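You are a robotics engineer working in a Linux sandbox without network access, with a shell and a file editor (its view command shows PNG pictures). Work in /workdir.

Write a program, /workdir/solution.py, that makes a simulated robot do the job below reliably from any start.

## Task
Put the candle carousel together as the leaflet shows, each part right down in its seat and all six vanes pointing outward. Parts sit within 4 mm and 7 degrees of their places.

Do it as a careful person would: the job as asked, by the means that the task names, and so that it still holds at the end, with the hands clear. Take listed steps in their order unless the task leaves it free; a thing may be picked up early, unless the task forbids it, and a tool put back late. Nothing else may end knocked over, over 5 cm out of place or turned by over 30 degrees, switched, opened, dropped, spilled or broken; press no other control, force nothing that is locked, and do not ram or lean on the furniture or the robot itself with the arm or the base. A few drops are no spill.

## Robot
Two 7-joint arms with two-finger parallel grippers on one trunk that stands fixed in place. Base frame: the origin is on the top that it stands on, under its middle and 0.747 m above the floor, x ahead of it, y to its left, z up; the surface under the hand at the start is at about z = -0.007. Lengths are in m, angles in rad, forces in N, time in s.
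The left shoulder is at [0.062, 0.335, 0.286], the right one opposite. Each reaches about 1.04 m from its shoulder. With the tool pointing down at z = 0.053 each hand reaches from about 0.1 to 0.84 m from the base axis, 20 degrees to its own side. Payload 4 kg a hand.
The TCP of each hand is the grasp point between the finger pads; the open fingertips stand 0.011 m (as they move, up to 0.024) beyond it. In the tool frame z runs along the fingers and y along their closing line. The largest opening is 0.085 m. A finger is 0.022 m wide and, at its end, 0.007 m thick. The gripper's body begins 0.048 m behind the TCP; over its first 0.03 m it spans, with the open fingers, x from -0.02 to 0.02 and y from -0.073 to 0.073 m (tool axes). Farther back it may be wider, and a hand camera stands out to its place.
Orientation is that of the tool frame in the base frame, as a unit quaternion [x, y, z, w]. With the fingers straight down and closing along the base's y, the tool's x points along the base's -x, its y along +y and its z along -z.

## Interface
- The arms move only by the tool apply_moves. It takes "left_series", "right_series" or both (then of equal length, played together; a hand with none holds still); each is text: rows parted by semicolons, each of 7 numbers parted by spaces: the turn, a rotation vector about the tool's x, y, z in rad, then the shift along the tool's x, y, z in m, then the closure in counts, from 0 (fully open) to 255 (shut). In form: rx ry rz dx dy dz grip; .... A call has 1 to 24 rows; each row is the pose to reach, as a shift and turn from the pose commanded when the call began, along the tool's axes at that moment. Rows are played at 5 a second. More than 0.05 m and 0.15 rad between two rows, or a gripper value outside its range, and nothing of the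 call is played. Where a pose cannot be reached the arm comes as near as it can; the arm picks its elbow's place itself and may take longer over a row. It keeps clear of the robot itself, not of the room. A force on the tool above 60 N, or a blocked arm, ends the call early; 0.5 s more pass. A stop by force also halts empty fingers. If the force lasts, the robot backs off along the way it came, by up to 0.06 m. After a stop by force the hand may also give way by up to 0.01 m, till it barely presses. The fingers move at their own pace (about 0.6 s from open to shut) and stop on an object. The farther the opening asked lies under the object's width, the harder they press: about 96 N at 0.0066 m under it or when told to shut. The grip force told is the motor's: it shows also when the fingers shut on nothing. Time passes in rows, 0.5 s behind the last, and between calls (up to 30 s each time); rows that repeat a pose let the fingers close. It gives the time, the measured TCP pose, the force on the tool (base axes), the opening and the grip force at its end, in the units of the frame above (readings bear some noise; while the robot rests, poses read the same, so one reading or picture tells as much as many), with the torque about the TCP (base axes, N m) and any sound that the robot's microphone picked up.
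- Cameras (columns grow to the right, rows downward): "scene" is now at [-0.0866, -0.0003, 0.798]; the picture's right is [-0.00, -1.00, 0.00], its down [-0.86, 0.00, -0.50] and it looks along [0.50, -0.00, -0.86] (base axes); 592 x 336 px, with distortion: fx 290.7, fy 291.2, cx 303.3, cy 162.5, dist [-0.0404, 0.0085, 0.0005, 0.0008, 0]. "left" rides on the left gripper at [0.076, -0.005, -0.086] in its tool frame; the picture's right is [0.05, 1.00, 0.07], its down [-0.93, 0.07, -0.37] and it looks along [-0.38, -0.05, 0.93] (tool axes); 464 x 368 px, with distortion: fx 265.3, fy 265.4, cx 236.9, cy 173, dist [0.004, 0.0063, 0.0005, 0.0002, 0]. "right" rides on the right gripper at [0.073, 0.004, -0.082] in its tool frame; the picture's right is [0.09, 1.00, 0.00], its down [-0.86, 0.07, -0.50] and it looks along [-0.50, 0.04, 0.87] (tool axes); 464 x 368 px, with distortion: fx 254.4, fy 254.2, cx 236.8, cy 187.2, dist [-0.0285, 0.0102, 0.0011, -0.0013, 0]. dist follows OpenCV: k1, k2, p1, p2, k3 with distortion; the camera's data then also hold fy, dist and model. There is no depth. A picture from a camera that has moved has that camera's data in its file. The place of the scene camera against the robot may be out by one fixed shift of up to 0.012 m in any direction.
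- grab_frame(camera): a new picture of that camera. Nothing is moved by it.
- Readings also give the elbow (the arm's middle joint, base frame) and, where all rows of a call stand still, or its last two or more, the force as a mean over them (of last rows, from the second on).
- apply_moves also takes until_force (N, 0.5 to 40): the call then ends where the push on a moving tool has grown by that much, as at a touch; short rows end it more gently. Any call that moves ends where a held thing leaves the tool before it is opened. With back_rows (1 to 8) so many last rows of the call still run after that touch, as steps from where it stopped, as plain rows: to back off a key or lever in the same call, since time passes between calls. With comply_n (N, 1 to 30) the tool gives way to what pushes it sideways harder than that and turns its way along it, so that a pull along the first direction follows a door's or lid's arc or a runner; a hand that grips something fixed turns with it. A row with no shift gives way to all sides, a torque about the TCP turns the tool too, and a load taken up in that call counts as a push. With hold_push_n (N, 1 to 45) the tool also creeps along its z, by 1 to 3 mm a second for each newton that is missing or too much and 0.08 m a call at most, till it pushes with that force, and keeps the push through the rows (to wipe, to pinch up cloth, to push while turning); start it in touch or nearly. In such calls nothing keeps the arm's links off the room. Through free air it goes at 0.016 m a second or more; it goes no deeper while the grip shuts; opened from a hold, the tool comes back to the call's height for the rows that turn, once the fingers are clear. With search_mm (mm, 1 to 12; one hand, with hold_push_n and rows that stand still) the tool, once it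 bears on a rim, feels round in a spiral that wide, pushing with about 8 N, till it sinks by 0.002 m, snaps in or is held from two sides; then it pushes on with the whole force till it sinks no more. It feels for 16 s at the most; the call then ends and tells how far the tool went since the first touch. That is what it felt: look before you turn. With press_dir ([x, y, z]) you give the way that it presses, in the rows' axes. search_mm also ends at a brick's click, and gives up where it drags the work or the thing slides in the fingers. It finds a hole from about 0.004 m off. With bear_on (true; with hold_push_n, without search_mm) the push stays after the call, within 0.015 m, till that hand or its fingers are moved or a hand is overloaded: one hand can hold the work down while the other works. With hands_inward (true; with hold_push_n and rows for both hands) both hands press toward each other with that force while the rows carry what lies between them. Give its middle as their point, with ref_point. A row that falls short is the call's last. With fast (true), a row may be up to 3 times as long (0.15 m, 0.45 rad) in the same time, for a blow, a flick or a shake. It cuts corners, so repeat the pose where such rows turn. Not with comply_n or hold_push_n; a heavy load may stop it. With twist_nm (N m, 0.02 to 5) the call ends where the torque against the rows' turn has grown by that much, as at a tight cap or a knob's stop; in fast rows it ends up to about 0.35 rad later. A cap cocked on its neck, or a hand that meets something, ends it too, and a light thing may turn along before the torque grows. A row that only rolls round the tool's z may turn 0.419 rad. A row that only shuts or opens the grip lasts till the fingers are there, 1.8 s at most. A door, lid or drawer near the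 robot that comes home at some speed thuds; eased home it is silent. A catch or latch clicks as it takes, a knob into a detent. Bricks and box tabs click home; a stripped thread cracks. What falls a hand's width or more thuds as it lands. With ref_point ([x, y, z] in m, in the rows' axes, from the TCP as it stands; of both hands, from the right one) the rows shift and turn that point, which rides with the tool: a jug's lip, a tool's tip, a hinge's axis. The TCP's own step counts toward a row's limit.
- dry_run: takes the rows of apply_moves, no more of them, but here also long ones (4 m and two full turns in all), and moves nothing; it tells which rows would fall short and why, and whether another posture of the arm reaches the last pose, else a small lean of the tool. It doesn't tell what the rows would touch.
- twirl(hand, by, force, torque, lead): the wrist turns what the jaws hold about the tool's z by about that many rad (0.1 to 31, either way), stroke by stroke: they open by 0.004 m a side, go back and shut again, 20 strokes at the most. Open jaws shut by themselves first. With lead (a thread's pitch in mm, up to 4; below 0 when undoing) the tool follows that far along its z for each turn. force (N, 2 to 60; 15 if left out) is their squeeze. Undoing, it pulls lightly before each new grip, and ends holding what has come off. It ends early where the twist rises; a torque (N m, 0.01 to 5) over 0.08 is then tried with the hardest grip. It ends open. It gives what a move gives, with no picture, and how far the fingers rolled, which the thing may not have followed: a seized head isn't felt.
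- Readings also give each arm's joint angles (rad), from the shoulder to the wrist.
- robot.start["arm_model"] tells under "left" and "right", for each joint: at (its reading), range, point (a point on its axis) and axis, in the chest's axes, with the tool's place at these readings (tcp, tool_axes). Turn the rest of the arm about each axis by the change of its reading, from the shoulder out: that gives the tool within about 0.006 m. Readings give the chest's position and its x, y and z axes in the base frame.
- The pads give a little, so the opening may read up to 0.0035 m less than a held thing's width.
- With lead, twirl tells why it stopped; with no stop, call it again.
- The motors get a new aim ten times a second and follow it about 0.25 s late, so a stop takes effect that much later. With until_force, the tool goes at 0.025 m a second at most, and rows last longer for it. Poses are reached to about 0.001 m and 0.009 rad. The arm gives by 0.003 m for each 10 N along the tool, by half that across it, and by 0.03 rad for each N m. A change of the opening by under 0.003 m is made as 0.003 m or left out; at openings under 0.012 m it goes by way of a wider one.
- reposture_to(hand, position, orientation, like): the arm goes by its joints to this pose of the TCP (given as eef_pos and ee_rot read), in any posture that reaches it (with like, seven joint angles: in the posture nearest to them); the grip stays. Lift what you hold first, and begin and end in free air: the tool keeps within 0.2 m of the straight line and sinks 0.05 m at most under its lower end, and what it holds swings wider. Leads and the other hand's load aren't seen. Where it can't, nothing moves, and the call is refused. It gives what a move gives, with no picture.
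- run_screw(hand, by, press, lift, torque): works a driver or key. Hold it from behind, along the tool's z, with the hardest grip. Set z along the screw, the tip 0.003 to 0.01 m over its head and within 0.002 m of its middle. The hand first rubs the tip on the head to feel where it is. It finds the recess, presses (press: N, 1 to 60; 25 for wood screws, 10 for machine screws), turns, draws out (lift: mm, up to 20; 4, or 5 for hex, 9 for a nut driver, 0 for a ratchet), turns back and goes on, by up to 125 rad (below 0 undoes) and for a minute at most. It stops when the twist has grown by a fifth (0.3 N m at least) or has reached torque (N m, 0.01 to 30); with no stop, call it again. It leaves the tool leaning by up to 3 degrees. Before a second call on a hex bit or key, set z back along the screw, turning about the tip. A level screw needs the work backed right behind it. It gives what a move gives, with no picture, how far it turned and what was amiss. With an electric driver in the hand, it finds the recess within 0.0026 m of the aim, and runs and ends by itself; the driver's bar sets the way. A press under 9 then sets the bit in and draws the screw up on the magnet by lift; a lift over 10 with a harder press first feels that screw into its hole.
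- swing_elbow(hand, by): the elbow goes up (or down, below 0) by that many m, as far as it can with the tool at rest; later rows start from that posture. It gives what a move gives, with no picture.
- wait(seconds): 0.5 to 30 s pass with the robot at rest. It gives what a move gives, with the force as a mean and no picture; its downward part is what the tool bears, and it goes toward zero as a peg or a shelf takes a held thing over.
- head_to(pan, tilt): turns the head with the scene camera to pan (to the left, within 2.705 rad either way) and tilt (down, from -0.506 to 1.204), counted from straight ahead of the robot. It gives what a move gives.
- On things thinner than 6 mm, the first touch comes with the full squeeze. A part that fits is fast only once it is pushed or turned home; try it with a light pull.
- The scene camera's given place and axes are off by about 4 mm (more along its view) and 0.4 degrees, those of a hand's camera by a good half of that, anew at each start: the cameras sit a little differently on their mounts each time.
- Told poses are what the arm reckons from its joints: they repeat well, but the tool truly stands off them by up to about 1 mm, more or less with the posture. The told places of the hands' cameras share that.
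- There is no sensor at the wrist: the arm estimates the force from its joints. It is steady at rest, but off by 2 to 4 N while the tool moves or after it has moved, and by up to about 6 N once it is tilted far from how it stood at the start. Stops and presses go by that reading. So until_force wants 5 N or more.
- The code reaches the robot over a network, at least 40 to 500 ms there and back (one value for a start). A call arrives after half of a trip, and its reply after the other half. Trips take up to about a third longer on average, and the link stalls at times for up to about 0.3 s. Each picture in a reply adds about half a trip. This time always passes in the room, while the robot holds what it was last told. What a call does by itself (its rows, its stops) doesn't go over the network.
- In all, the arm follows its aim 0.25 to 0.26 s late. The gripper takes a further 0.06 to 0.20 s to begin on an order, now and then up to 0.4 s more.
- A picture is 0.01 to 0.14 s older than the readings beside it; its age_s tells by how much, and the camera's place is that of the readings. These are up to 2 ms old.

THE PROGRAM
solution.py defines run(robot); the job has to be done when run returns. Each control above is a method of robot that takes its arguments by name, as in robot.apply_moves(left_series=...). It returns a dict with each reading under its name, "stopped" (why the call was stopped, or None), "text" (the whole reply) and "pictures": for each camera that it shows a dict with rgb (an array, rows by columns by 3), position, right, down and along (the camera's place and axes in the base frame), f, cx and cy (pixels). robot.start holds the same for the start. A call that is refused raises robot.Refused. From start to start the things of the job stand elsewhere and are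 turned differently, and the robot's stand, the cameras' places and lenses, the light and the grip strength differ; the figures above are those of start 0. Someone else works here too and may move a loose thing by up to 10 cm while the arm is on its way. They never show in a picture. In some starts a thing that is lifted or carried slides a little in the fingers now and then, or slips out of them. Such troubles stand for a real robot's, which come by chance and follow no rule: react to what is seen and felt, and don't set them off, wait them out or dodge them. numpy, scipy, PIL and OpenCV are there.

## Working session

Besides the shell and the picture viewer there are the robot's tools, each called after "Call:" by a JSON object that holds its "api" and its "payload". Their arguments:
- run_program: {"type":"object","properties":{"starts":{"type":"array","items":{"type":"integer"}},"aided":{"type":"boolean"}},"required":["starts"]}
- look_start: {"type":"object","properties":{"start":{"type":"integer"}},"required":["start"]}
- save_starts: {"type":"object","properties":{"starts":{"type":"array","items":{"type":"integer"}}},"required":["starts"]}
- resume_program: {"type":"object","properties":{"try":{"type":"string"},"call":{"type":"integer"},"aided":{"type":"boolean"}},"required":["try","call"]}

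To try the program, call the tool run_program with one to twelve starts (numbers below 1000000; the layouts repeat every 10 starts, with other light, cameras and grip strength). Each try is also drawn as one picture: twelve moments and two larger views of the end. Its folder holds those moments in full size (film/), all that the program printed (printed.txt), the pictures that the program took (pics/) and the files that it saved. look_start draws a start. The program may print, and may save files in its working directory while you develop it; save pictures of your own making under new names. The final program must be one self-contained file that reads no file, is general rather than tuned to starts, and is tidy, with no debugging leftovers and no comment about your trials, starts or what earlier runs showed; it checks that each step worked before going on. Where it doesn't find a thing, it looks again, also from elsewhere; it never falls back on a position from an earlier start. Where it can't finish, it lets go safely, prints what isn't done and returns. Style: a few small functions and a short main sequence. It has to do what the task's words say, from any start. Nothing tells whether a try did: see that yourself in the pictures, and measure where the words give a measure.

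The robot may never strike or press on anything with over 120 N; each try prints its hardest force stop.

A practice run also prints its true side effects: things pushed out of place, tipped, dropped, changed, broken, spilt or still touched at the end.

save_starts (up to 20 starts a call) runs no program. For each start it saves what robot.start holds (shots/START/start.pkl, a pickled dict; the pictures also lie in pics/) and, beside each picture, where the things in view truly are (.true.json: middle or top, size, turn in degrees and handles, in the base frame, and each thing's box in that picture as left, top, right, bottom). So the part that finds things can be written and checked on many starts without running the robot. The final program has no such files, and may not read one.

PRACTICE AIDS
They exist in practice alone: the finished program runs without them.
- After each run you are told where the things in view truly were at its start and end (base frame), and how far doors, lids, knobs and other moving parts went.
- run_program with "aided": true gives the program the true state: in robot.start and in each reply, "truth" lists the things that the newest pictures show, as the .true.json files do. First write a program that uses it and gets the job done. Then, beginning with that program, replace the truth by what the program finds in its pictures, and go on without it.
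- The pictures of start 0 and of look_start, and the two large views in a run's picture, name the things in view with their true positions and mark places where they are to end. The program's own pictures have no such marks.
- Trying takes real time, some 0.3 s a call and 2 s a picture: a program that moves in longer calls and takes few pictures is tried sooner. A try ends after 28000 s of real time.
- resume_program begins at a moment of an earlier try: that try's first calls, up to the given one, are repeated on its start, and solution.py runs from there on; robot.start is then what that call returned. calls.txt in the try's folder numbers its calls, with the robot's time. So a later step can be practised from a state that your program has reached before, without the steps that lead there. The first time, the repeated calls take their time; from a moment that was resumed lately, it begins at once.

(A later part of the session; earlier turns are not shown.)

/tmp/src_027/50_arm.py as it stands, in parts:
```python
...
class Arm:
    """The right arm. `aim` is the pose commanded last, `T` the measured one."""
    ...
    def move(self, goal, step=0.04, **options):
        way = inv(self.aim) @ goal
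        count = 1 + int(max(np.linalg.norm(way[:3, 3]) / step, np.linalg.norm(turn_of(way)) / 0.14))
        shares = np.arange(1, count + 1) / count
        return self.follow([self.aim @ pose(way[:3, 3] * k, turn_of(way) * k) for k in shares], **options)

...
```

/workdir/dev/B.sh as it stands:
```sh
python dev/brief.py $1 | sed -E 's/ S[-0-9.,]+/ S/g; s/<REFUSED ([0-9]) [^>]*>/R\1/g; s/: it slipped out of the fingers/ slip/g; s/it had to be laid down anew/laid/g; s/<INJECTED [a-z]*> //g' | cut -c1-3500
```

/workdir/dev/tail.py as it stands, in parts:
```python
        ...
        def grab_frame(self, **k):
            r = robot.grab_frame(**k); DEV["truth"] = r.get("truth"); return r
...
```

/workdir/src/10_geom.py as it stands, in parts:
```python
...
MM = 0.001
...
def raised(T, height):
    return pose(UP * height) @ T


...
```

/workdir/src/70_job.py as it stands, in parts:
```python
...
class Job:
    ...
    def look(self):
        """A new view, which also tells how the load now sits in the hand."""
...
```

```bash
cd /workdir && cat src/20_models.py src/30_vision.py
```

```text
# ---------------------------------------------------------------- the parts (mm)

SOCKETS = [(74.8, 0), (-74.8, 0)]
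CUPS = [(38.39 * a, 66.49 * b) for a in (1, -1) for b in (1, -1)]
PEGS = [(31.55, 0), (-31.55, 0)]
SLOTS = (np.arange(6) - 2.5) * 53.74


def turned(*pieces):
    return [lathe(*profile) for profile in pieces]


def base_shape():
    solids = [lathe((0, 103.56), (16.1, 103.56), sides=6), lathe((14, 9.6), (19.8, 9.6)),
              lathe((14, 3), (40, 3), (41, 2), sides=12)]
    solids += [lathe((14, 14.57), (30.6, 14.57), x=x, y=y) for x, y in SOCKETS]
    solids += [lathe((14, r), (z, r), x=x, y=y) for x, y in CUPS for z, r in ((31.4, 9.75), (19.1, 16.4))]
    return Shape(solids, [ring(10.42, 30.6, *s) for s in SOCKETS] + [ring(6.9, 31.4, *c) for c in CUPS])


def hub_shape():
    hole = ring(4.15 * 2 ** 0.5, 24.8, x=19.18, sides=4, phase=np.pi / 4)
    return Shape([lathe((0, 32.1), (24.8, 32.1), sides=6, phase=np.pi / 6)],
                 [ring(4.08, 24.8, sides=16)] + [moved(yawed(a), hole) for a in around(6)], [ring(4.08, 0, sides=16)])


def vane_shape():
    blade = np.vstack([box([x], (-w, w), (-1.2, 1.2)) for x, w in ((27.9, 8.5), (88.2, 22.1), (99.7, 16.2))])
    return Shape([box((-4.8, 30.5), (-4.8, 4.8), (0, 11.3)), box((-3.85, 3.85), (-3.85, 3.85), (-14.7, 2)),
                  moved(pose((0, 0, 5.65), (0.436, 0, 0)), blade)])


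PEG_SOLIDS = [lathe((7.5, 2.9), (15.8, 2.9), (17.2, 1.9), x=x, sides=12) for x, _ in PEGS]
SHAPES = {
    "base": base_shape(), "hub": hub_shape(), "vane": vane_shape(), "pegs": Shape(PEG_SOLIDS),
    "turntable": Shape([lathe((0, 48.1), (7.6, 48.1), sides=48)] + PEG_SOLIDS
                       + turned([(6, 7.7), (28.2, 7.7), (33.2, 5.75)], [(28, 5.75), (135, 5.75)],
                                [(133, 3.85), (150.3, 3.85), (152.3, 2.6)])),
    "fir": Shape(turned([(0, 12.4), (13.1, 12.4)], [(12.1, 13.8), (25.8, 7)], [(25.3, 10.9), (39.4, 4.6)],
                        [(38.9, 9.1), (60.1, 0.3)])),
    "snowman": Shape(turned([(0, 12.7), (12.6, 12.7)],
                            [(12.1, 4.1), (15.7, 8.9), (20.7, 11.7), (26.8, 11.7), (31.8, 8.9), (35.4, 4.1)],
                            [(34.3, 4.1), (38.4, 7.7), (41.9, 8.4), (47.5, 6.4)],
                            [(47, 9.3), (48.5, 9.3)], [(47.5, 5.9), (57.3, 5.9)])),
    "candle": Shape(turned([(0, 5.8), (1, 6.4), (62, 6.4), (65, 4), (66.5, 0.5)])),
    "post": Shape(turned([(0, 9), (0.5, 9.45), (23.5, 9.45), (28, 6.7)], [(27.8, 6.7), (32, 9.3), (37.5, 6.7)],
                         [(37, 6.7), (60, 8.3), (87, 7.9), (99.8, 6.2)], [(99.3, 6.2), (105, 8.9), (113.6, 8.9)],
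                         [(113, 3.7), (127, 3.7), (128.4, 2.6)])),
    "beam": Shape([box((-90.2, 90.2), (-12.5, 12.5), (0, 11.1))],
                  [ring(6.3, 11.1)] + [ring(4.12, 11.1, *s, sides=16) for s in SOCKETS]),
    "rack": Shape([box((-15.1, 32.6), (-153.6, 153.6), (0, 7.2))]
                  + [box((-8.6, 8.6), (y - 8.6, y + 8.6), (5, 22.2)) for y in SLOTS]),
    "leaflet": Shape([np.vstack([box((-12, 0), (-210, 210), [0]), box((-160, -148), (-210, 210), [255])])]),
}

# Colour, number, rotational symmetry, the least score of a match, and the directions that can point down at rest.
Kind = collections.namedtuple("Kind", "colour count symmetry least downs")
KINDS = {
    "robot": Kind("white", 0, 1, 0, []),
    "base": Kind("wood", 1, 2, 0.15, [-UP]),
    "leaflet": Kind("white", 1, 1, 0.08, [-UP]),
    "turntable": Kind("pale", 1, 36, 0.25, [-UP, (0.95, 0, 0.3)]),
    "vane": Kind("pale", 6, 1, 0.17, [(0.05, 0, -1), (0.2, 0.41, -0.89), (0.08, -0.42, 0.9), (-0.16, 0.98, -0.07)]),
    "rack": Kind("wood", 1, 1, 0.15, [-UP]),
    "beam": Kind("wood", 1, 2, 0.25, [-UP, (0, 1, 0)]),
    "hub": Kind("wood", 1, 6, 0.25, [-UP, (1, 0, 0)]),
    "candle": Kind("red", 4, 36, 0.12, [-UP, (1, 0, 0)]),
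    "post": Kind("wood", 2, 36, 0.18, [-UP, (1, 0, 0.01)]),
    "fir": Kind("green", 1, 36, 0.05, [-UP, (0.98, 0, 0.17)]),
    "snowman": Kind("white", 1, 36, 0.18, [-UP, (1, 0, 0.06)]),
}


def fingertip(gap):
    """How far the fingertips stand beyond the TCP at this opening."""
    return (24 - 13 * (gap / 0.085) ** 2) * MM


def way_out(T):
    """The direction along the pads in which a hand at this pose leaves: up, or back if it is rolled over."""
    side, along = T[:3, 1], T[:3, 2]
    return unit(UP - side * side[2] - along * side[2] ** 2)


@functools.lru_cache(None)
def hand_shape(gap_mm, camera=False):
    g, tip = gap_mm / 2, fingertip(gap_mm * MM) / MM
    joint = np.array([62 + g / 6, -64 - g / 2])
    finger = [np.vstack([box((-11.5, 11.5), (g, g + 7), (tip - 39, tip)), box((-8, 8), [g + 14], (tip - 39, tip - 5))]),
              np.vstack([box((-19.5, 19.5), (g, g + 15), (tip - 37, tip - 48)), box((-20, 20), (4, 21), [-85])]),
              np.vstack([box((-8, 8), (g + 10, g + 32), [tip - 43]), box((-8, 8), [joint[0] + 4], joint[1] + [-7, 7])])]
    palm = np.vstack([box((-15, 15), (-24, 24), [-48]), box((-16, 16), (-43, 43), (-75, -100))])
    cameras = [box((60, 108), (-25, 25), (-72, -115)), box((35, 75), (-12, 12), (-100, -140)),
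               box((35, 72), (-47, 47), (-138, -168))]
    return Shape([s * [1, side, 1] for s in finger for side in (1, -1)] + cameras * camera
                 + [palm, lathe((-97, 40), (-330, 54), sides=12), box((-60, -25), (-20, 20), (-82, -122))])


def fixtures():
    """The robot's own trunk and arm bases."""
    trunk = Shape([lathe((0, 56), (120, 56)), box((-60, 90), (-38, 38), (90, 190)), box((-120, 15), (-35, 35), (190, 700))])
    stand = Shape([lathe((0, 52), (340, 52))])
    return [Body(trunk, pose(), name="robot")] + [Body(stand, pose((0.06, y, 0)), name="robot") for y in (0.33, -0.33)]
# ---------------------------------------------------------------- measuring by outlines

FAINT = 0.04


def camera_pose(picture):
    axes = np.array([picture["right"], picture["down"], picture["along"]]).T
    return pose(picture["position"], Rotation.from_matrix(axes).as_rotvec())


class View:
    """A picture of the hand's camera. `mount` corrects the camera's stated pose."""

    def __init__(self, picture, mount, hand):
        self.rgb, self.stated, self.mount, self.hand = picture["rgb"], camera_pose(picture), mount, hand
        self.held = []
        self.focal = np.array([picture["f"], picture.get("fy", picture["f"])])
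        self.centre = np.array([picture["cx"], picture["cy"]])
        self.dist = picture.get("dist", np.zeros(5))
        mix = np.float32([[0.3, 0.5, 0.2], [0.6, 0, -0.6], [0.35, -0.7, 0.35]])
        fine = cv2.resize(np.float32(self.rgb) @ mix.T, None, fx=2, fy=2, interpolation=cv2.INTER_CUBIC)
        fine = cv2.GaussianBlur(fine, (0, 0), 1.0)
        gx, gy = (cv2.Sobel(fine, -1, *d, scale=0.25) for d in ((1, 0), (0, 1)))
        light = cv2.GaussianBlur(fine[..., 0], (0, 0), 10) + 40
        self.slopes = np.dstack([(a * b).sum(2) / light ** 2 for a, b in ((gx, gx), (gx, gy), (gy, gy))])

    @property
    def T(self):
        return self.stated @ self.mount

    @property
    def eye(self):
        return self.T[:3, 3]

    def project(self, points):
        q = moved(inv(self.T), points)
        x, y = (np.clip(q[..., k] / np.maximum(q[..., 2], 1e-4), -1.6, 1.6) for k in (0, 1))
        k1, k2, p1, p2 = self.dist[:4]
        r = x * x + y * y
        gain = 1 + k1 * r + k2 * r * r + 2 * (p1 * y + p2 * x)
        return np.stack([x * gain + p2 * r, y * gain + p1 * r], -1) * self.focal + self.centre

    def shows(self, points, others=()):
        """Which points lie in the picture with nothing in front of them."""
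        uv = self.project(points)
        seen = ((uv > 3) & (uv < np.array(self.rgb.shape[1::-1]) - 4)).all(1)
        for body in (self.hand, *self.held, *others):
            bounds = self.project(body.world(body.shape.corners))
            near = seen & ((uv > bounds.min(0)) & (uv < bounds.max(0))).all(1)
            if near.any():
                seen[near] = ~body.hides(points[near], self.eye)
        return seen

    def cover(self, body, grow):
        """The pixels that a body takes up, with a border."""
        mask = np.zeros(self.rgb.shape[:2], np.uint8)
        for corners in map(body.world, body.shape.solids):
            if ((corners - self.eye) @ self.T[:3, 2]).min() > 0:
                cv2.fillConvexPoly(mask, cv2.convexHull(np.int32(self.project(corners).round())), 1)
        return cv2.dilate(mask, None, iterations=grow) > 0

    def outline(self, body, others=()):
        """A body's visible edge points, their normals in the picture and the pixels per metre."""
        index = body.shape.outline(body.local(self.eye))
        index = index[self.shows(body.world(body.shape.marks[index]), [b for b in others if b is not body])]
        points = body.world(body.shape.marks[index])
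        gain = (self.project(points[:, None] + 1e-5 * np.eye(3)) - self.project(points)[:, None]) / 1e-5
        along = np.einsum("nk,nkj->nj", body.shape.along[index] @ body.T[:3, :3].T, gain)
        return points, unit(along[:, ::-1] * [1, -1]), gain

    def contrast(self, uv, normal):
        """Strength of the edges across `normal` (n, 2) at the pixels `uv` (n, m, 2)."""
        xx, xy, yy = cv2.remap(self.slopes, np.float32(uv * 2 + 0.5), None, cv2.INTER_LINEAR).transpose(2, 0, 1)
        a, b = np.float32(normal.T[:, :, None])
        across = np.maximum(a * a * xx + 2 * a * b * xy + b * b * yy, 0)
        return np.maximum(np.sqrt(across) - np.sqrt(np.maximum(xx + yy - across, 0)), 0)

    def edginess(self, uv, normal):
        """For m placings `uv` (m, n, 2) of n outline points, how surely each lies on an edge (n, m)."""
        square = self.contrast(uv.swapaxes(0, 1), normal) ** 2
        return square / (square + FAINT ** 2)

    def nearest_edges(self, uv, normal, reach):
        """Distance in pixels from each point to the best edge along its normal, and its weight."""
        steps = np.arange(-reach - 0.5, reach + 0.6, 0.5)
        s = self.contrast(uv[:, None] + steps[:, None] * normal[:, None], normal)
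        peaks = (s[:, 1:-1] > s[:, :-2]) & (s[:, 1:-1] >= s[:, 2:])
        best = (peaks * s[:, 1:-1] * np.exp(-2 * (steps[1:-1] / reach) ** 2)).argmax(1)
        before, top, after = (s[np.arange(len(s)), best + k] for k in range(3))
        shift = 0.25 * (after - before) / np.maximum(2 * top - before - after, 1e-6)
        return steps[best + 1] + np.clip(shift, -0.5, 0.5), peaks.any(1) * top ** 2 / (top ** 2 + FAINT ** 2)


def nearest(views, body):
    return min(views, key=lambda view: np.linalg.norm(view.eye - body.at))


def fit(body, views, play, others=(), axes=None, reaches=(6, 4, 3, 2, 2), calibrate=False):
    """Moves the body until its outline lies on the edges in the views; gives the share that does.

    `play` tells how far it may be off: three shifts (mm) and three turns (degrees) in the frame
    `axes`. With `calibrate`, its size and the camera's mount are fitted as well.
    """
    axes = pose(body.at) if axes is None else axes
    spread = 1e-8 + np.r_[np.multiply(play[:3], MM), np.radians(play[3:]),
                          calibrate * np.array([0.05] + [3 * MM] * 3 + [0.006] * 3),
                          [0.3 * MM * (len(views) > 1)] * (3 * len(views))]
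    state = np.zeros(len(spread))
    for reach in reaches:
        matrix, pull, support = np.diag(spread ** -2), -state / spread ** 2, [[0]]
        for k, view in enumerate(views):
            points, normal, gain = view.outline(body, others)
            if len(points) < 8:
                continue
            wobble = slice(13 + 3 * k, 16 + 3 * k)
            miss, weight = view.nearest_edges(view.project(points + state[wobble]), normal, reach)
            weight = weight / (1 + (miss / (0.4 * reach)) ** 2) ** 2
            g = np.einsum("nkj,nj->nk", gain, normal)
            J = np.zeros((len(miss), len(spread)))
            J[:, :3], J[:, 3:6] = g @ axes[:3, :3], np.cross(points - axes[:3, 3], g) @ axes[:3, :3]
            J[:, 6], J[:, wobble] = ((points - body.at) * g).sum(1), g
            J[:, 7:10], J[:, 10:13] = -g @ view.T[:3, :3], np.cross(g, points - view.eye) @ view.T[:3, :3]
            matrix, pull = matrix + J.T @ (J * weight[:, None]), pull + J.T @ (weight * miss)
            support.append(weight)
        step = np.linalg.solve(matrix, pull)
        state += step
        body.T = axes @ pose(step[:3], step[3:6]) @ inv(axes) @ body.T
        if calibrate:
            body.size *= 1 + step[6]
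            views[0].mount[:] = views[0].mount @ pose(step[7:10], step[10:13])
    return np.concatenate(support).mean()


def planar(axes, steps):
    """Motions in the plane of `axes`, from rows of two shifts (mm) and a turn (degrees)."""
    motions = np.tile(np.eye(4), (len(steps), 1, 1))
    motions[:, :3, :3] = Rotation.from_rotvec(np.radians(steps) * UP).as_matrix()
    motions[:, :2, 3] = steps[:, :2] * MM
    return axes @ motions @ inv(axes)


def nudged(body, view, others, stride=1):
    """The body at the best of all poses nearby on the same level."""
    points, normal, _ = (a[::1 + len(a) // 150] for a in view.outline(body, others))
    if not len(points):
        return body.posed(body.T)
    motions = planar(pose(body.at), box(range(-10, 11), range(-10, 11), range(-12, 13)) * [stride, stride, 1])
    return body.posed(motions[view.edginess(view.project(moved(motions, points)), normal).sum(0).argmax()] @ body.T)


def spun(body, view, others):
    """The pose of the turntable or the hub, turned to where the view shows its pegs or its holes."""
    shape = SHAPES["pegs"] if body.name == "turntable" else body.shape

    def edges(turn):
        trial = body.posed(body.T @ yawed(turn))
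        points, normal, _ = view.outline(Body(shape, trial.T, body.size), others + [trial])
        return view.edginess(view.project(points)[None], normal) if len(points) else np.zeros(0)

    def score(turn):
        found = edges(turn)
        return found.sum() / (len(found) + 8) - min(0.23 * abs(turn), 0.08)

    return body.T @ yawed(max(np.radians(range(-90, 90)), key=score) if len(edges(0)) > 15 else 0)


def evidence(body, views, others):
    """By how much more of the body's outline lies on edges in the views than chance would have it."""
    outlines = [(view, *view.outline(body, others)) for view in views]
    return sum((view.nearest_edges(view.project(points), normal, 2)[1] - 0.2).sum()
               for view, points, normal, _ in outlines if len(points))


class Tracker:
    """Follows a part that may slide between the pads, from the view in which it was gripped."""

    def __init__(self, part, view, others):
        self.T, self.hand = part.T, view.hand.T
        self.farthest = int(((part.world(part.shape.corners) - view.hand.at) @ way_out(self.hand)).max() / MM) + 24
        self.points, self.normal, _ = (a[::1 + len(a) // 200] for a in view.outline(part))
        if len(self.points):
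            miss, weight = view.nearest_edges(view.project(self.points), self.normal, 3)
            seen = view.shows(self.points, others)
            self.miss, self.weight = (miss * seen)[:, None] * self.normal, np.where(seen, weight, 0.6)

    def locate(self, view):
        carry, side = view.hand.T @ inv(self.hand), view.hand.T[:3, 1]
        if len(self.points) < 20:
            return carry @ self.T
        axes, down = view.hand.T @ pose(UP * 0.012), -way_out(view.hand.T)
        axes[:3, :3] = np.c_[np.cross(down, side), down, side]

        def scores(steps):
            edges = view.edginess(view.project(moved(planar(axes, steps) @ carry, self.points)) + self.miss, self.normal)
            return self.weight @ edges / (self.weight @ self.weight + 1) - abs(steps) @ [0.01, 0.003, 0.01]

        slide = np.zeros(3)
        for steps in (box(range(-8, 9), range(-2, self.farthest), range(-20, 21)), box(*[np.linspace(-1, 1, 11)] * 3)):
            slide = slide + steps[np.concatenate([scores(slide + some) for some in np.array_split(steps, 8)]).argmax()]
        if scores(slide[None])[0] < scores(box((-0.4, 0, 0.4), (-0.4, 0, 0.4), [0])).max() + 0.03:
            slide = np.zeros(3)
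        dev_track(slide, scores(np.array([0 * slide, slide])))  # dev
        return planar(axes, slide[None])[0] @ carry @ self.T
```

```bash
cd /workdir && cat dev/rack.py dev/L.sh dev/C.sh; ls; ls runs 2>/dev/null | tail -12
```

```text
exec(open('dev/d.py').read())
rows=[]
for d in sorted(sum([glob.glob(f'runs/{p}*/') for p in sys.argv[1:]],[])):
    run=d[5:-1]
    if not os.path.exists(d+'fits.pkl'): continue
    P=lambda n:pickle.load(open(d+'p%03d.pkl'%n,'rb'))
    for n,what,name,T,size,before in runfits(run):
        if what!='gripped' or name!='vane' or T[2,2]<0.99: continue
        o=P(n); H=o['T']; rel=inv(T)@H; pitch=np.degrees(np.arcsin(rel[0,2])); yaw=np.sign(rel[0,0])
        c=moved(T,np.array([0.047,0,0])); vs=lambda o:[t for t in o['truth'] or [] if t['name']=='vane']
        me=lambda o:[(t['tilt'],t['yaw']) for t in vs(o) if np.linalg.norm(t['centre']-c)<0.01]
        nb=[t for t in vs(o) if 0.02<np.linalg.norm(t['centre']-c) and t['centre'][2]<0.05 and t['tilt']<9]
        later=[t for k in range(1,7) if os.path.exists(d+'p%03d.pkl'%(n+k)) for t in vs(P(n+k))]
        shift=max([min([np.linalg.norm(np.subtract(t['centre'],u['centre'])) for u in vs(P(n+5))]+[1]) for t in nb]+[0]) if os.path.exists(d+'p%03d.pkl'%(n+5)) else 0
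        roll=np.degrees(np.arcsin(H[2,1]))*np.sign(rel[1,1])
        rows.append((run,n,round(pitch),yaw,round((o['gap']-9.6*MM*size)/MM,1),round(roll,1),me(P(n-1)),me(o),round(shift/MM)))
A=np.array([r[2:6] for r in rows]); print(len(rows),'roll pct',np.percentile(A[:,3],[0,5,25,50,75,95,100]),'gap',np.percentile(A[:,2],[0,5,25,50,75,95,100]),collections.Counter((int(round(r[2],-1)),int(r[3])) for r in rows))
for r in rows:
    if 2<r[-1]<40 or (r[0],r[1]) in (('031_start196',126),('031_start197',106),('028_start140',105)) or abs(r[5])>2.6: print(*r)
awk -v a="$2" -v b="$3" '/^== /{t=$3+0; on=(t>=a-1 && t<b-1)} on' runs/$1/printed.txt | grep -v '^\s*$' | sed -E 's/\[[-0-9. ]{26,}\]//; s/stopped in row [0-9]+ \(right hand\)://; s/, .press_dir.*\]//; s/ +/ /g' | cut -c1-${4:-150}
# only the eventful steps
bash dev/B.sh $1 | sed -E 's/<seats [^>]*> //g; s/\|[a-z]+@[0-9]+ (size [0-9.]+ )?(cost[0-9] )?(S )*-?[0-2]\.[0-9]? ?//g' | grep -v '^$'
build.py
dev
pics
runs
shots
solution.py
src
start0
v
030_start184
030_start185
031_start190
031_start191
031_start192
031_start193
031_start194
031_start195
031_start196
031_start197
031_start198
031_start199
```

```bash
cd /workdir && bash dev/C.sh 031_start196 | cut -c1-600; bash dev/C.sh 031_start197 | cut -c1-600; cat dev/show.py; cat dev/tail.py
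```

```text
# runs/031_start196/  |vane@630 16. 14.7 2. |vane@678 cost11 1.3 |vane@804 cost3 37.1 37.4 37.3 37.7 37.6 37.4 37.6 36.8 37.6 37.5 37.5 37.5 37.3 37.5 37. 37.4 37.5 37.5 37.4 37.1 37.6 <vane: it does not go down into its seat> 
# runs/031_start197/  |snow@214 R2 R1 R0 -0.1 |vane@662 17.4 3.5 3.7 3.2 3.2 5.5 3.6 3.3 |vane@726 cost8 S 35.9 36.2 35.9 36.2 36. 36.1 36.3 36. 36.3 36.1 36.3 36.3 36.3 36.3 S 36.4 36.4 36.5 36.3 36.2 36.6 36.4 <vane: it does not go down into its seat> 
# usage: show.py RUN cols k cropw,croph|0 n n n
exec(open('dev/d.py').read())
run,cols,k,crop=sys.argv[1:5]; F=runfits(run); ims=[]
for n in map(int,sys.argv[5:]):
    v=runview(run,n); bs={}
    for f in F:
        if f[0]==n: bs[f[2]]=Body(SHAPES[f[2]],f[3],f[4],f[2])
    bs=list(bs.values())
    c=None if crop=='0' else tuple(map(int,crop.split(',')))
    if c and len(c)==4:
        im=overlay(v,bs,float(k)); K=float(k); im=im[int(c[1]*K):int(c[3]*K),int(c[0]*K):int(c[2]*K)]
    else: im=overlay(v,bs,float(k),c if bs else None)
    im=np.ascontiguousarray(im); cv2.putText(im,str(n),(3,16),0,.6,(255,255,0),2); ims.append(im)
grid(ims,int(cols),'v/s.png')


# dev helpers
import pickle, traceback
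DEV = dict(n=0)
np.set_printoptions(precision=2, suppress=True, linewidth=200)
def dev_picture(arm, picture):
    DEV["n"] += 1
    pickle.dump(dict(picture={k: v for k, v in picture.items()}, T=arm.T, gap=arm.gap, truth=DEV.get("truth"), mount=arm.mount.copy(), camera=arm.camera), open("p%03d.pkl" % DEV["n"], "wb"))
def dev_move(arm, options):
    r = arm.reply; e = (arm.T[:3, 3] - arm.aim[:3, 3]) / MM
    print("      mv t=%.0f" % r["clock"], np.round(arm.T[:3, 3] / MM), "e", e.round(1), np.degrees(turn_of(arm.T @ inv(arm.aim))).round(1), "F", r["right_contact_force"], "gap %.1f" % (arm.gap / MM), np.round(r["right_joint angles"], 1), options or "", r["stopped"] or "", r.get("sound", "") or "")
    if r["stopped"] and "until_force" not in options or "search_mm" in options: print("      mv TEXT", [l for l in r["text"].split("\n") if not l.startswith(("left_", "right_", "chest", "head", "clock"))])
def dev_fit(what, body, before, view, support, like, axes=None):
    R = np.eye(3) if axes is None else axes[:3, :3]
    print("  p%d" % DEV["n"], what, body.name, "q %.2f %.2f" % (support, like), ((body.at - before[:3, 3]) @ R / MM).round(1), (np.degrees(turn_of(body.T @ inv(before))) @ R).round(1))
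    pickle.dump((DEV["n"], what, body.name, body.T, body.size, before), open("fits.pkl", "ab"))
def dev_track(slide, scores):
    print("  p%d" % DEV["n"], "in hand", "load", "q %.2f %.2f" % tuple(scores), *(["SLIDE", slide] if slide.any() else []))
def dev_save(what, body):
    pickle.dump((DEV["n"], what, body.name, body.T, body.size, body.T), open("fits.pkl", "ab"))
_run = run
def run(robot):
    class R:
        def __getattr__(self, k): return getattr(robot, k)
        def grab_frame(self, **k):
            r = robot.grab_frame(**k); DEV["truth"] = r.get("truth"); return r
    try: _run(R())
    except Trouble as t: print("GAVE UP", t)
    except Exception: print(traceback.format_exc())
    print('\n' * 700 + ' ' * 3000)
```

```bash
cd /workdir && export OMP_NUM_THREADS=1 OPENBLAS_NUM_THREADS=1; bash dev/L.sh 031_start196 804 810 200 | head -32; bash dev/L.sh 031_start197 726 730 200 | head -30; python dev/show.py 031_start196 3 1.2 0 124 125 126 127 128 129
```

```text
== vane 803.6
 plan [3.4]
 mv t=816 [ 706. -201. 241.] e [ 0.3 -0.2 -0.4] [ 0.1 0.2 -0.3] F [0.7, 0.9, -2.6] gap 85.3 swing 
 p124 approach vane q 0.63 0.64 [-2.4 0.2 0.1] [-0.7 0. 0.1]
 mv t=817 [ 725. -197. 242.] e [-0.4 -0. -1.1] [0.1 0.1 0. ] F [-1.0, 0.1, -3.0] gap 85.3 swing 
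 mv t=821 [ 744. -192. 71.] e [ 0.1 0.2 -0.2] [0. 0. 0.] F [1.2, -1.6, -1.7] gap 25.2 
 p125 approach vane q 0.61 0.63 [ 0.1 -0.1 1.1] [ 1.1 -0.2 0. ]
 mv t=823 [ 744. -192. 41.] e [-0.3 0.5 -0.4] [-0.1 -0.1 -0.1] F [-0.5, -1.4, -2.5] gap 25.2 {'until_force': 6} 
 mv t=824 [ 744. -192. 41.] e [-0.3 0.7 -0.4] [-0.1 -0.1 -0.1] F [0.0, -1.3, -2.1] gap 9.7 
 gap 0.0097 0.0095 Hold(point=(13, 0, 5.6), width=9.6, reach=3.6, slack=8, yaw=0, roll=0)
 p126 gripped vane q 0.00 0.00 [0.6 0.1 0. ] [ 0.1 -0.3 0.8]
 mv t=826 [ 745. -193. 67.] e [0.8 0.4 0.7] [-0.1 0. -0.2] F [0.4, -1.6, -2.5] gap 9.7 
 mv t=827 [ 721. -198. 258.] e [-0.5 0.4 -0.5] [-0.3 0.2 -0.1] F [0.3, -0.6, -4.0] gap 9.7 
 mv t=842 [ 430. -188. 262.] e [-0.4 0.7 -0.2] [-0.1 0.1 0.3] F [-1.8, -1.3, -3.3] gap 9.7 swing 
 p127 in hand load q 0.76 0.76
 p127 carrier base q 0.49 0.49 [0. 0.4 0. ] [-0. 0. -0.1]
 p127 carrier hub q 0.39 0.39 [-0.2 0.3 -0.2] [ 0.1 -0.4 -0.1]
 mv t=844 [ 429. -188. 259.] e [-0.1 0.1 0.4] [ 0.1 0. -0.1] F [2.5, -1.8, -4.5] gap 9.7 swing 
 mv t=845 [ 429. -188. 239.] e [-0.3 0.1 -0.1] [0.1 0. 0. ] F [-0.2, -1.1, -3.3] gap 9.7 
 p128 in hand load q 0.81 0.81
 p128 carrier hub q 0.41 0.41 [ 0.1 -0.1 -0. ] [ 0.3 -0.3 0.3]
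 mv t=847 [ 430. -188. 231.] e [ 0.5 0.6 15.4] [-0.2 -0.1 -0.2] F [-0.7, -3.0, -0.5] gap 9.7 {'until_force': 7} the force on the tool changed by as much as was asked; the commanded pose now lies on th
 p129 in hand load q 0.80 0.80
 p129 carrier hub q 0.35 0.35 [ 0.6 -0.8 -0. ] [-0.1 2.2 -0.2]
 mv t=849 [ 430. -188. 231.] e [-1.7 0.8 16.2] [-0.1 -1.9 0.2] F [-1.1, -1.4, 0.3] gap 9.7 {'until_force': 7} the force on the tool changed by as much as was asked; the commanded pose now lies on the 
 mv t=851 [ 432. -189. 230.] e [-0.2 -0. 20.8] [-0.4 -0.5 0.1] F [0.2, -1.5, -0.6] gap 9.7 {'until_force': 7} the force on the tool changed by as much as was asked; the commanded pose now lies on the 
 PUSH vane 0 [ 0.1 -0.2 37.1]
 mv t=852 [ 430. -191. 233.] e [-0.7 -0.6 -0.8] [ 0.4 0.3 -0.4] F [-0.1, -0.3, -4.4] gap 9.7 
 mv t=854 [ 431. -190. 231.] e [-0. 0.1 18.4] [ 0.2 -0. -0.3] F [-0.2, -3.3, -2.1] gap 9.7 {'until_force': 7} the force on the tool changed by as much as was asked; the commanded pose now lies on the 
 PUSH vane 1 [-0.8 -0.7 37.4]
 mv t=855 [ 432. -188. 232.] e [-0.9 0. -1.1] [-0. 0.5 0.1] F [1.7, -1.1, -1.9] gap 9.7 
 mv t=857 [ 432. -188. 231.] e [-0.2 0.4 18.2] [-0.2 0.3 0.1] F [2.1, -3.0, 0.9] gap 9.7 {'until_force': 7} the force on the tool changed by as much as was asked; the commanded pose now lies on the ro
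== vane 726.1
 plan [1.9 1.9 1.9 2. ]
 mv t=730 [ 630. -315. 242.] e [ 0.5 -0.6 -0.7] [-0.1 0. -0.1] F [-0.5, -1.2, 0.1] gap 85.1 swing 
 p104 approach vane q 0.49 0.71 [-0. 1.1 0.3] [-1.1 1.3 0.1]
 mv t=733 [ 630. -313. 245.] e [ 0.4 0.5 -0. ] [-0.1 -0.3 0.1] F [-0.4, -2.3, -1.0] gap 85.1 swing 
 mv t=737 [ 630. -312. 76.] e [-0.2 0.7 0.3] [0.1 0.3 0.3] F [1.3, -0.6, -0.9] gap 25.2 
 p105 approach vane q 0.47 0.66 [ 0.3 -0. 0.9] [ 0.9 -0.3 -0.1]
 mv t=739 [ 630. -314. 46.] e [0.2 0. 0.3] [-0.1 -0.2 -0.3] F [0.6, -0.8, -1.2] gap 25.2 {'until_force': 6} 
 mv t=740 [ 631. -313. 46.] e [0.4 0.1 0.2] [ 0. -0.3 -0.3] F [0.8, -0.7, -1.2] gap 9.5 
 gap 0.0095 0.0095 Hold(point=(13, 0, 5.6), width=9.6, reach=3.6, slack=8, yaw=0, roll=0)
 p106 gripped vane q 0.00 0.00 [-0.2 0.4 -0.1] [0. 0. 0.1]
 mv t=742 [ 630. -313. 70.] e [-0.2 0.3 -0.6] [ 0. -0.3 -0.3] F [0.6, -2.1, -3.9] gap 9.5 
 mv t=744 [ 630. -313. 260.] e [-0.4 0.6 0.1] [ 0. -0.3 -0.3] F [0.7, 0.2, -3.4] gap 9.5 
 mv t=750 [ 361. -180. 263.] e [ 0. 0.3 -0.3] [-0.3 -0. 0.3] F [-0.1, -1.4, -1.0] gap 9.5 swing 
 p107 in hand load q 0.71 0.71
 p107 carrier base q 0.45 0.45 [ 0.7 0.4 -0. ] [-0. -0. -0.1]
 p107 carrier hub q 0.48 0.48 [-0.7 -0.1 -0.1] [ 0.5 -0.1 0.2]
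 mv t=752 [ 362. -180. 261.] e [0.7 0.6 0.2] [-0.1 -0.2 0.1] F [0.5, -0.8, -1.1] gap 9.5 swing 
 mv t=753 [ 361. -180. 242.] e [-0.2 0.4 -0.4] [-0.1 -0.1 0.1] F [0.4, -0.1, -1.4] gap 9.5 
 p108 in hand load q 0.82 0.86 SLIDE [ 0. 0.2 -2. ]
 p108 carrier hub q 0.42 0.42 [-0.2 0. 0. ] [-0.1 0.1 -0.2]
 mv t=756 [ 361. -180. 233.] e [ 0.7 0.8 14.3] [-0.7 0.5 0.1] F [0.1, -2.6, 0.8] gap 9.5 {'until_force': 7} the force on the tool changed by as much as was asked; the commanded pose now lies on the ro
 p109 in hand load q 0.78 0.78
 p109 carrier hub q 0.30 0.30 [-0.7 0.5 0. ] [-0.2 -0.4 0. ]
 mv t=757 [ 362. -179. 233.] e [ 1.6 -0. 14.1] [ 1.3 -0.4 0.1] F [-0.8, -3.3, 1.2] gap 9.5 {'until_force': 7} the force on the tool changed by as much as was asked; the commanded pose now lies on the 
 mv t=759 [ 360. -180. 233.] e [-0.3 -0.4 21.1] [0. 0.1 0.1] F [0.5, -2.0, -0.4] gap 9.5 {'until_force': 7} the force on the tool changed by as much as was asked; the commanded pose now lies on the ro
 PUSH vane 0 [-0.4 -0.4 35.9]
 mv t=760 [ 361. -179. 235.] e [ 0.1 -1.1 -1.1] [-0. 0.2 0.1] F [0.0, -0.3, -1.8] gap 9.5 
 mv t=762 [ 361. -179. 233.] e [ 0.6 -0.5 18.3] [-0.1 0.2 0.1] F [0.7, -1.2, 0.9] gap 9.5 {'until_force': 7} the force on the tool changed by as much as was asked; the commanded pose now lies on the r
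 PUSH vane 1 [ 1.1 0.6 36.2]
```

View /workdir/v/s.png

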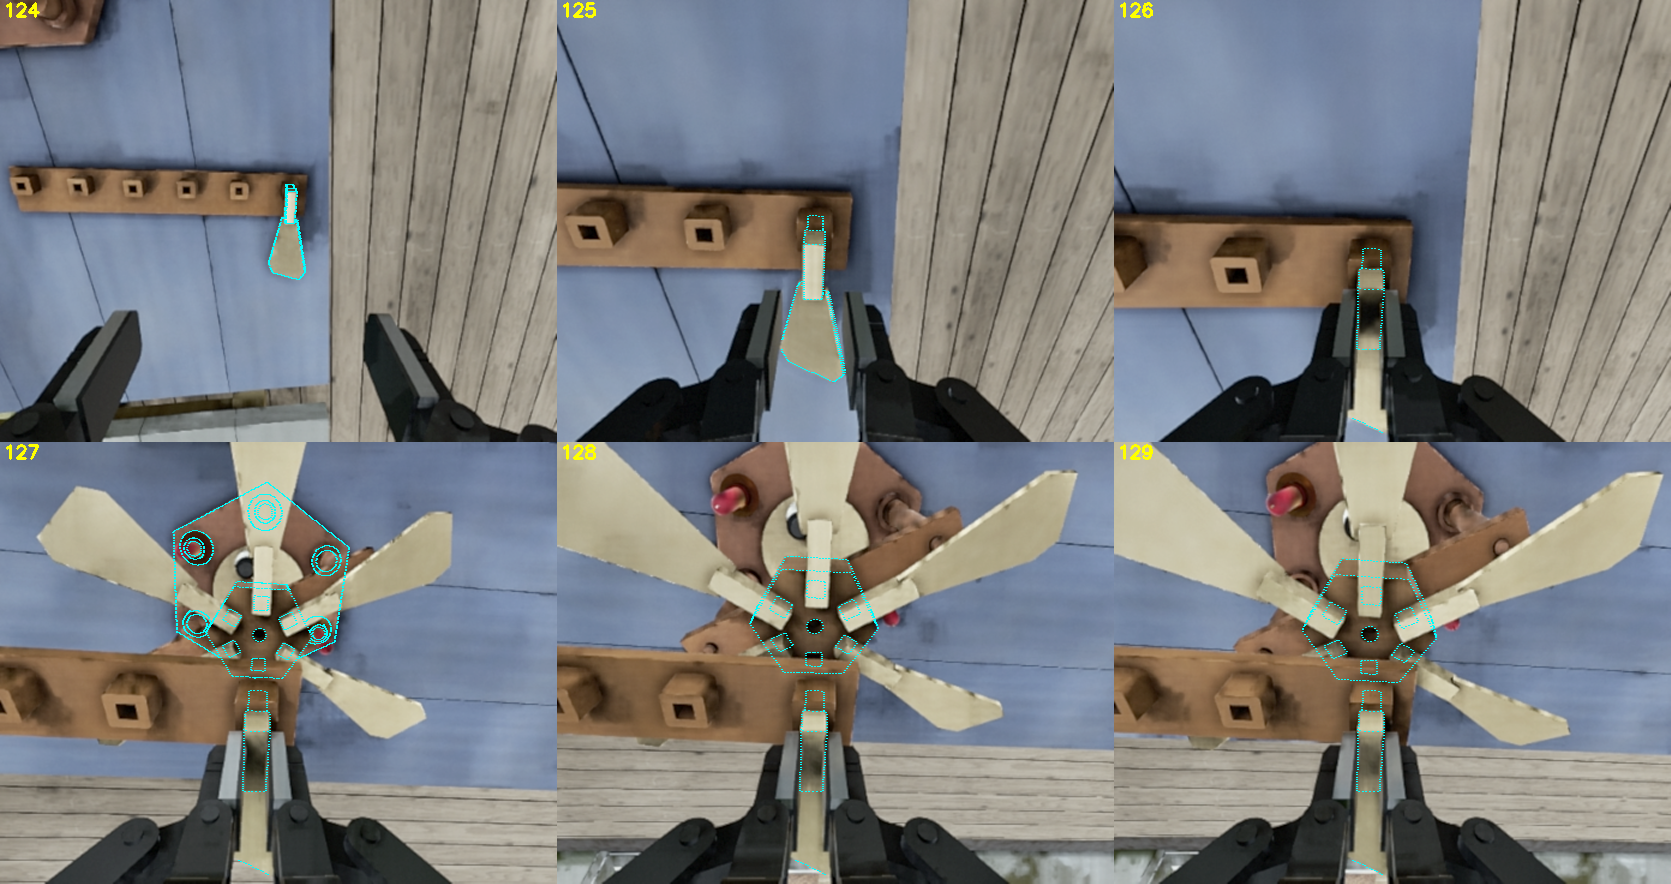

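```bash
cd /workdir && ls runs/031_start196 | grep -v '^p[0-9]'; grep -nE ' 82[1-8]\.' runs/031_start196/calls.txt | cut -c1-260; grep -nE ' 7(3[7-9]|4[0-4])\.' runs/031_start197/calls.txt | cut -c1-260; cat dev/d.py; cat build.py
```

```text
calls.txt
film
film.png
fits.pkl
pics
printed.txt
solution.py
416:416 823.0 s apply_moves
417:417 824.2 s apply_moves
418:418 824.2 s grab_frame
419:419 825.7 s apply_moves
420:420 827.3 s apply_moves
362:362 739.1 s apply_moves
363:363 740.3 s apply_moves
364:364 740.5 s grab_frame
365:365 742.0 s apply_moves
366:366 743.7 s apply_moves
import glob,pickle,time,sys,os
exec(open('dev/shapefit.py').read())
for f in sorted(glob.glob('src/*.py')): exec(compile(open(f).read(),f,'exec'))
NAMES={'carousel base':'base','turntable':'turntable','toy fir':'fir','toy snowman':'snowman','turned post':'post','cross beam':'beam','small candle':'candle','vane hub':'hub','vane':'vane'}
def loadview(f,mount,gap,M):
    pic=list(pickle.load(open(f,'rb'))['pictures'].values())[0]
    v=View(pic,mount,None); v.hand=Body(hand_shape(round(gap/MM)),v.stated@inv(M)); v.name=f; return v
def data(st):
    D=f'runs/006_start{st}/'; M=mountof2(st); mount=np.eye(4); o=pickle.load(open(D+'start.pkl','rb'))
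    get=lambda n:[loadview(f,mount,0.085,M) for f in sorted(glob.glob(D+n+'*.pkl'))]
    bodies=[Body(SHAPES[NAMES[t['name']]],yawed(np.radians(t['yaw']),[*t['centre'][:2],t['foot_top_z'][0]]),1.0,NAMES[t['name']]) for t in o['truth'] if t['name'] in NAMES and t['name']!='vane']
    return get,mount,bodies,o['truth']
@functools.lru_cache(None)
def camof(run):
    o=pickle.load(open(glob.glob(f'runs/{run}*/')[0]+'p001.pkl','rb')); return o['camera'] if 'camera' in o else inv(o['T'])@View(o['picture'],np.eye(4),None).stated
def runview(run,n,mount=None):
    o=pickle.load(open(glob.glob(f'runs/{run}*/')[0]+'p%03d.pkl'%n,'rb'))
    v=View(o['picture'],o['mount'] if mount is None else mount,Body(hand_shape(round(o['gap']/MM)),o['T'])); v.hand.T=v.stated@inv(camof(run)); v.tool=o['T']; v.gap=o['gap']; v.name=str(n); return v
def runfits(run):
    f=open(glob.glob(f'runs/{run}*/')[0]+'fits.pkl','rb'); out=[]
    while 1:
        try: out.append(pickle.load(f))
        except EOFError: return out
def surveys(pattern):
    """(run, picture numbers, mount, size, table, truth) of each saved survey"""
    out=[]
    for d in sorted(glob.glob(f'runs/{pattern}*/')):
        if os.path.exists(d+'surveys.pkl'): out+=pickle.load(open(d+'surveys.pkl','rb')); continue
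        P=[pickle.load(open(f,'rb')) for f in sorted(glob.glob(d+'p[0-9]*.pkl'))]; res=[]
        hi=[abs(p['picture']['position'][2]-.48)<.003 for p in P]; k=0
        while k<len(P):
            if all(hi[k:k+7]) and k+7<=len(P):
                truth={(t['name'],*t['centre']):t for p in P[k:k+7] for t in p.get('truth') or []}
                res.append((d[5:-1],list(range(k+1,k+8)),P[-1]['mount'],list(truth.values()))); k+=7
            else: k+=1
        pickle.dump(res,open(d+'surveys.pkl','wb')); out+=res
    return out
def truebodies(truth):
    s=[t['size'][2] for t in truth if t['name']=='turntable'][0]/.1523
    return s,[Body(SHAPES[NAMES[t['name']]],yawed(np.radians(t['yaw']),[*t['centre'][:2],t['foot_top_z'][0]]),s,NAMES[t['name']]) for t in truth if t['name'] in NAMES and t['name']!='vane']
import glob,sys
s="\n\n".join(open(f).read() for f in sorted(glob.glob('src/*.py')))
if sys.argv[1:]==['final']: s="".join(l for l in s.splitlines(True) if not l.rstrip().endswith('# dev'))
else: s+=open('dev/tail.py').read()+"".join(open(f'dev/{n}.py').read() for n in sys.argv[1:])
open('solution.py','w').write(s); compile(s,'solution.py','exec'); print(s.count('\n'),'lines')
```

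```bash
cd /workdir && cat src/10_geom.py | sed -n 1,215p
```

```text
"""Assembles the candle carousel with the right hand, guided by that hand's camera.

Every part has a solid model. Parts are found by colour and shape, measured by fitting the
model's outline to the pictures, and seated by a guarded push whose depth is checked.
"""
import collections
import contextlib
import functools
import itertools

import cv2
import numpy as np
from scipy import ndimage
from scipy.spatial import ConvexHull
from scipy.spatial.transform import Rotation

MM = 0.001
UP = np.array([0.0, 0.0, 1.0])


class Trouble(Exception):
    """A step did not work."""


def check(ok, complaint):
    if not ok:
        raise Trouble(complaint)


# ---------------------------------------------------------------- geometry

def unit(v):
    return v / (np.linalg.norm(v, axis=-1, keepdims=True) + 1e-12)


def pose(at=(0, 0, 0), turn=(0, 0, 0)):
    T = np.eye(4)
    T[:3, :3], T[:3, 3] = cv2.Rodrigues(np.array(turn, float))[0], at
    return T


def yawed(angle, at=(0, 0, 0)):
    return pose(at, (0, 0, angle))


def placings(places, turns):
    """A stack of poses: every turn about the vertical at every place."""
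    poses = np.repeat([yawed(a) for a in turns], len(places), 0)
    poses[:, :3, 3] = np.tile(places, (len(turns), 1))
    return poses


def inv(T):
    return np.linalg.inv(T)


def moved(T, points):
    """Points as carried by one pose, or by each of a stack of poses."""
    if T.ndim == 3:
        return points @ T[:, :3, :3].transpose(0, 2, 1) + T[:, None, :3, 3]
    return points @ T[:3, :3].T + T[:3, 3]


def raised(T, height):
    return pose(UP * height) @ T


def apart(one, other):
    """Roughly how far two poses differ, with a radian counting as 0.1 m."""
    return abs((one - other) * [0.1, 0.1, 0.1, 1]).max()


def turn_of(T):
    return Rotation.from_matrix(T[:3, :3]).as_rotvec()


def yaw_of(T):
    return np.arctan2(T[1, 0], T[0, 0])


def unspun(T, like):
    """The pose, turned about its own z to face as another does."""
    return T @ yawed(yaw_of(inv(T) @ like))


def aligning(a, b):
    """The shortest turn that takes direction a to direction b."""
    axis = np.cross(a, b)
    return pose(turn=unit(axis) * np.arctan2(np.linalg.norm(axis), np.dot(a, b)))


def around(count):
    return np.arange(count) * 2 * np.pi / count


def spins(count):
    return placings([(0, 0, 0)], around(count))


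def ring(radius, z, x=0.0, y=0.0, sides=24, phase=0.0):
    a = around(sides) + phase
    return np.c_[x + radius * np.cos(a), y + radius * np.sin(a), np.full(sides, z)]


def lathe(*profile, **where):
    """Corners of a convex body of revolution, from (z, radius) pairs."""
    return np.vstack([ring(r, z, **where) for z, r in profile])


def box(xs, ys, zs):
    return np.array(list(itertools.product(xs, ys, zs)), float)


class Shape:
    """A union of convex solids with hole rims drawn on it; given in mm, kept in m."""

    def __init__(self, solids, rims=(), lower_rims=()):
        self.solids = [np.asarray(s) * MM for s in solids]
        self.corners = np.vstack(self.solids)
        hulls = [ConvexHull(s) for s in self.solids]
        planes = [np.unique(h.equations.round(7), axis=0) for h in hulls]
        self.planes = np.vstack(planes)
        self.firsts = np.cumsum([0] + [len(p) for p in planes[:-1]])
        edges = [(*np.delete(h.points[h.simplices[i]], k, 0), h.equations[i, :3], h.equations[j, :3])
                 for h in hulls for (i, k), j in np.ndenumerate(h.neighbors)
                 if i < j and h.equations[i, :3] @ h.equations[j, :3] < 0.9999]
        for loops, face in ((rims, UP), (lower_rims, -UP)):
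            edges += [(a * MM, b * MM, face, face) for r in loops for a, b in zip(r, np.roll(r, 1, 0))]
        marks = []
        for a, b, one, other in edges:
            count = max(1, round(np.linalg.norm(b - a) / (1.5 * MM)))
            marks += [(a + (b - a) * (k + 0.5) / count, unit(b - a), one, other) for k in range(count)]
        self.marks, self.along, self.one, self.other = np.array(marks).transpose(1, 0, 2)
        bend = (self.one * self.other).sum(1)
        self.sharp = (bend < 0.5) | (bend > 0.99999)

    @functools.lru_cache(None)
    def cloud(self, near, far):
        """Points spread over the layer between two distances from the surface."""
        points = np.random.default_rng(0).uniform(self.corners.min(0) - far, self.corners.max(0) + far, (8000, 3))
        distance = self.distance(points)
        return points[(near < distance) & (distance < far)][:600]

    @functools.lru_cache(None)
    def skin(self, spacing):
        """Points all over the surface."""
        points = []
        for a, b, c in (solid[face] for solid in self.solids for face in ConvexHull(solid).simplices):
            n = 1 + int(np.linalg.norm([b - a, c - b, a - c], axis=1).max() / spacing)
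            points += [a + (i * (b - a) + j * (c - a)) / n for i in range(n + 1) for j in range(n + 1 - i)]
        apart = np.unique(np.round(np.array(points) / spacing), axis=0, return_index=True)[1]
        return np.vstack([self.corners, np.array(points)[apart]])

    def distance(self, points):
        """A lower bound of each point's distance from the shape, negative inside."""
        d = points @ self.planes[:, :3].T + self.planes[:, 3]
        return np.maximum.reduceat(d, self.firsts, axis=1).min(1)

    def hides(self, points, eye):
        """Whether the shape lies between each point and the eye."""
        at_point = points @ self.planes[:, :3].T + self.planes[:, 3] + 0.1 * MM
        slope = self.planes[:, :3] @ eye + self.planes[:, 3] - at_point + 1e-12
        cut = -at_point / slope
        enter = np.maximum.reduceat(np.where(slope < 0, cut, 0), self.firsts, axis=1)
        leave = np.minimum.reduceat(np.where(slope > 0, cut, 1), self.firsts, axis=1)
        return (np.maximum(enter, 0) < np.minimum(leave, 1)).any(1)

    def outline(self, eye):
        """Indices of the marks that show as edges from the eye."""
        sight = eye - self.marks
        one, other = (self.one * sight).sum(1) > 0, (self.other * sight).sum(1) > 0
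        picked = np.flatnonzero((one != other) | (one & self.sharp))
        return picked[~self.hides(self.marks[picked], eye)]


class Body:
    """A shape of some size at a pose in the base frame."""

    def __init__(self, shape, T, size=1.0, name=""):
        self.shape, self.T, self.size, self.name = shape, T, size, name

    @property
    def at(self):
        return self.T[:3, 3]

    @property
    def top(self):
        return self.world(self.shape.corners)[:, 2].max()

    @property
    def middle(self):
        return self.world(self.shape.cloud(-1, 0).mean(0))

    def posed(self, T):
        return Body(self.shape, T, self.size, self.name)

    def local(self, points):
        return (points - self.at) @ self.T[:3, :3] / self.size

    def world(self, points):
        return moved(self.T, points * self.size)

    def distance(self, points):
        return self.shape.distance(self.local(points)) * self.size

    def hides(self, points, eye):
        return self.shape.hides(self.local(points), self.local(eye))
```

```bash
cd /workdir && cat > dev/exp1.py <<'E'

def run(robot):
    robot.start["pictures"] = robot.grab_frame(camera="right")["pictures"]
    arm = Arm(robot); arm.closure = 255
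    arm.look()
    for h in (2, 2, 2, 2, 3, 14):
        arm.move(raised(arm.aim, h * MM)); arm.look()
E
python build.py exp1
```

```text
1399 lines
```

Call:
{"api": "resume_program", "payload": {"try": "031_start196", "call": 418, "aided": true}}

```text
start 196: the program ran to its end; ended at 830 s after 14 calls; force stops 0; side effects: cc vane1 is still touched; picture: runs/032_start196/film.png
truly, at the start (base frame, m): carousel base middle [0.414, -0.212, 0.011], turned -9.0 degrees; turntable middle [0.191, -0.073, 0.065], turned -1.0 degrees; toy fir middle [0.158, 0.077, 0.02], turned 135.0 degrees; toy snowman middle [0.259, 0.079, 0.019], turned 9.0 degrees; turned post middle [0.285, 0.022, 0.054], turned 121.0 degrees; turned post middle [0.212, 0.043, 0.054], turned 168.0 degrees; cross beam middle [0.443, 0.025, -0.004], turned -34.0 degrees; small candle middle [0.399, -0.003, 0.024], turned 161.0 degrees; small candle middle [0.311, 0.073, 0.024], turned 121.0 degrees; small candle middle [0.189, 0.132, 0.024], turned 157.0 degrees; small candle middle [0.079, 0.149, 0.024], turned 165.0 degrees; vane hub middle [0.563, -0.074, 0.003], turned -149.0 degrees; vane middle [0.773, -0.219, 0.012], turned -45.0 degrees; vane middle [0.736, -0.257, 0.012], turned -45.0 degrees; vane middle [0.698, -0.294, 0.012], turned -45.0 degrees; vane middle [0.661, -0.332, 0.012], turned -45.0 degrees
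truly, at the end (base frame, m): carousel base middle [0.413, -0.21, 0.011], turned -9.0 degrees; turntable middle [0.413, -0.21, 0.085], turned -15.0 degrees; toy fir middle [0.421, -0.18, 0.047], turned 127.0 degrees; toy snowman middle [0.405, -0.241, 0.046], turned 153.0 degrees; turned post middle [0.487, -0.222, 0.071], turned 93.0 degrees; turned post middle [0.34, -0.198, 0.071], turned 123.0 degrees; cross beam middle [0.413, -0.21, 0.125], turned -9.0 degrees; small candle middle [0.462, -0.152, 0.043], turned 132.0 degrees; small candle middle [0.44, -0.281, 0.043], turned 86.0 degrees; small candle middle [0.365, -0.269, 0.043], turned 91.0 degrees; small candle middle [0.387, -0.139, 0.043], turned -95.0 degrees; vane hub middle [0.413, -0.21, 0.155], turned -128.0 degrees; vane middle [0.772, -0.22, 0.038], turned -45.0 degrees; vane middle [0.388, -0.149, 0.166], turned 112.0 degrees; vane middle [0.478, -0.22, 0.167], turned -8.0 degrees; vane middle [0.437, -0.272, 0.166], turned -68.0 degrees
      mv t=826 [ 744. -193.   43.] e [-0.3 -0.4 -0.1] [ 0.1 -0.  -0.1] F [-0.5, -2.1, -3.3] gap 9.7 [ 0.2  1.1 -0.   0.8  0.1  1.1  2.1]   
      mv t=826 [ 744. -192.   45.] e [ 0.1 -0.1 -0.3] [ 0.1 -0.  -0.1] F [-0.9, -1.9, -4.9] gap 9.7 [ 0.2  1.1 -0.   0.8  0.1  1.1  2.1]   
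      mv t=827 [ 744. -192.   47.] e [-0.2 -0.2 -0.1] [ 0.2 -0.2 -0.1] F [-0.5, -1.8, -5.8] gap 9.7 [ 0.2  1.1 -0.   0.8  0.1  1.1  2.1]   
      mv t=828 [ 744. -192.   49.] e [ 0.  -0.2 -0.1] [ 0.2 -0.2 -0.1] F [-0.5, -1.8, -5.3] gap 9.7 [ 0.2  1.1 -0.   0.8  0.1  1.1  2.1]   
      mv t=829 [ 744. -192.   53.] e [ 0.1 -0.   0.3] [ 0.2 -0.2 -0.1] F [0.3, -0.1, -3.0] gap 9.7 [ 0.2  1.1 -0.   0.8  0.1  1.1  2.1]   
      mv t=830 [ 744. -193.   66.] e [-0.3 -1.1 -0.1] [-0.1  0.1 -0.1] F [0.0, -2.0, -4.2] gap 9.7 [ 0.2  1.1 -0.   0.8  0.1  1.2  2.1]
```

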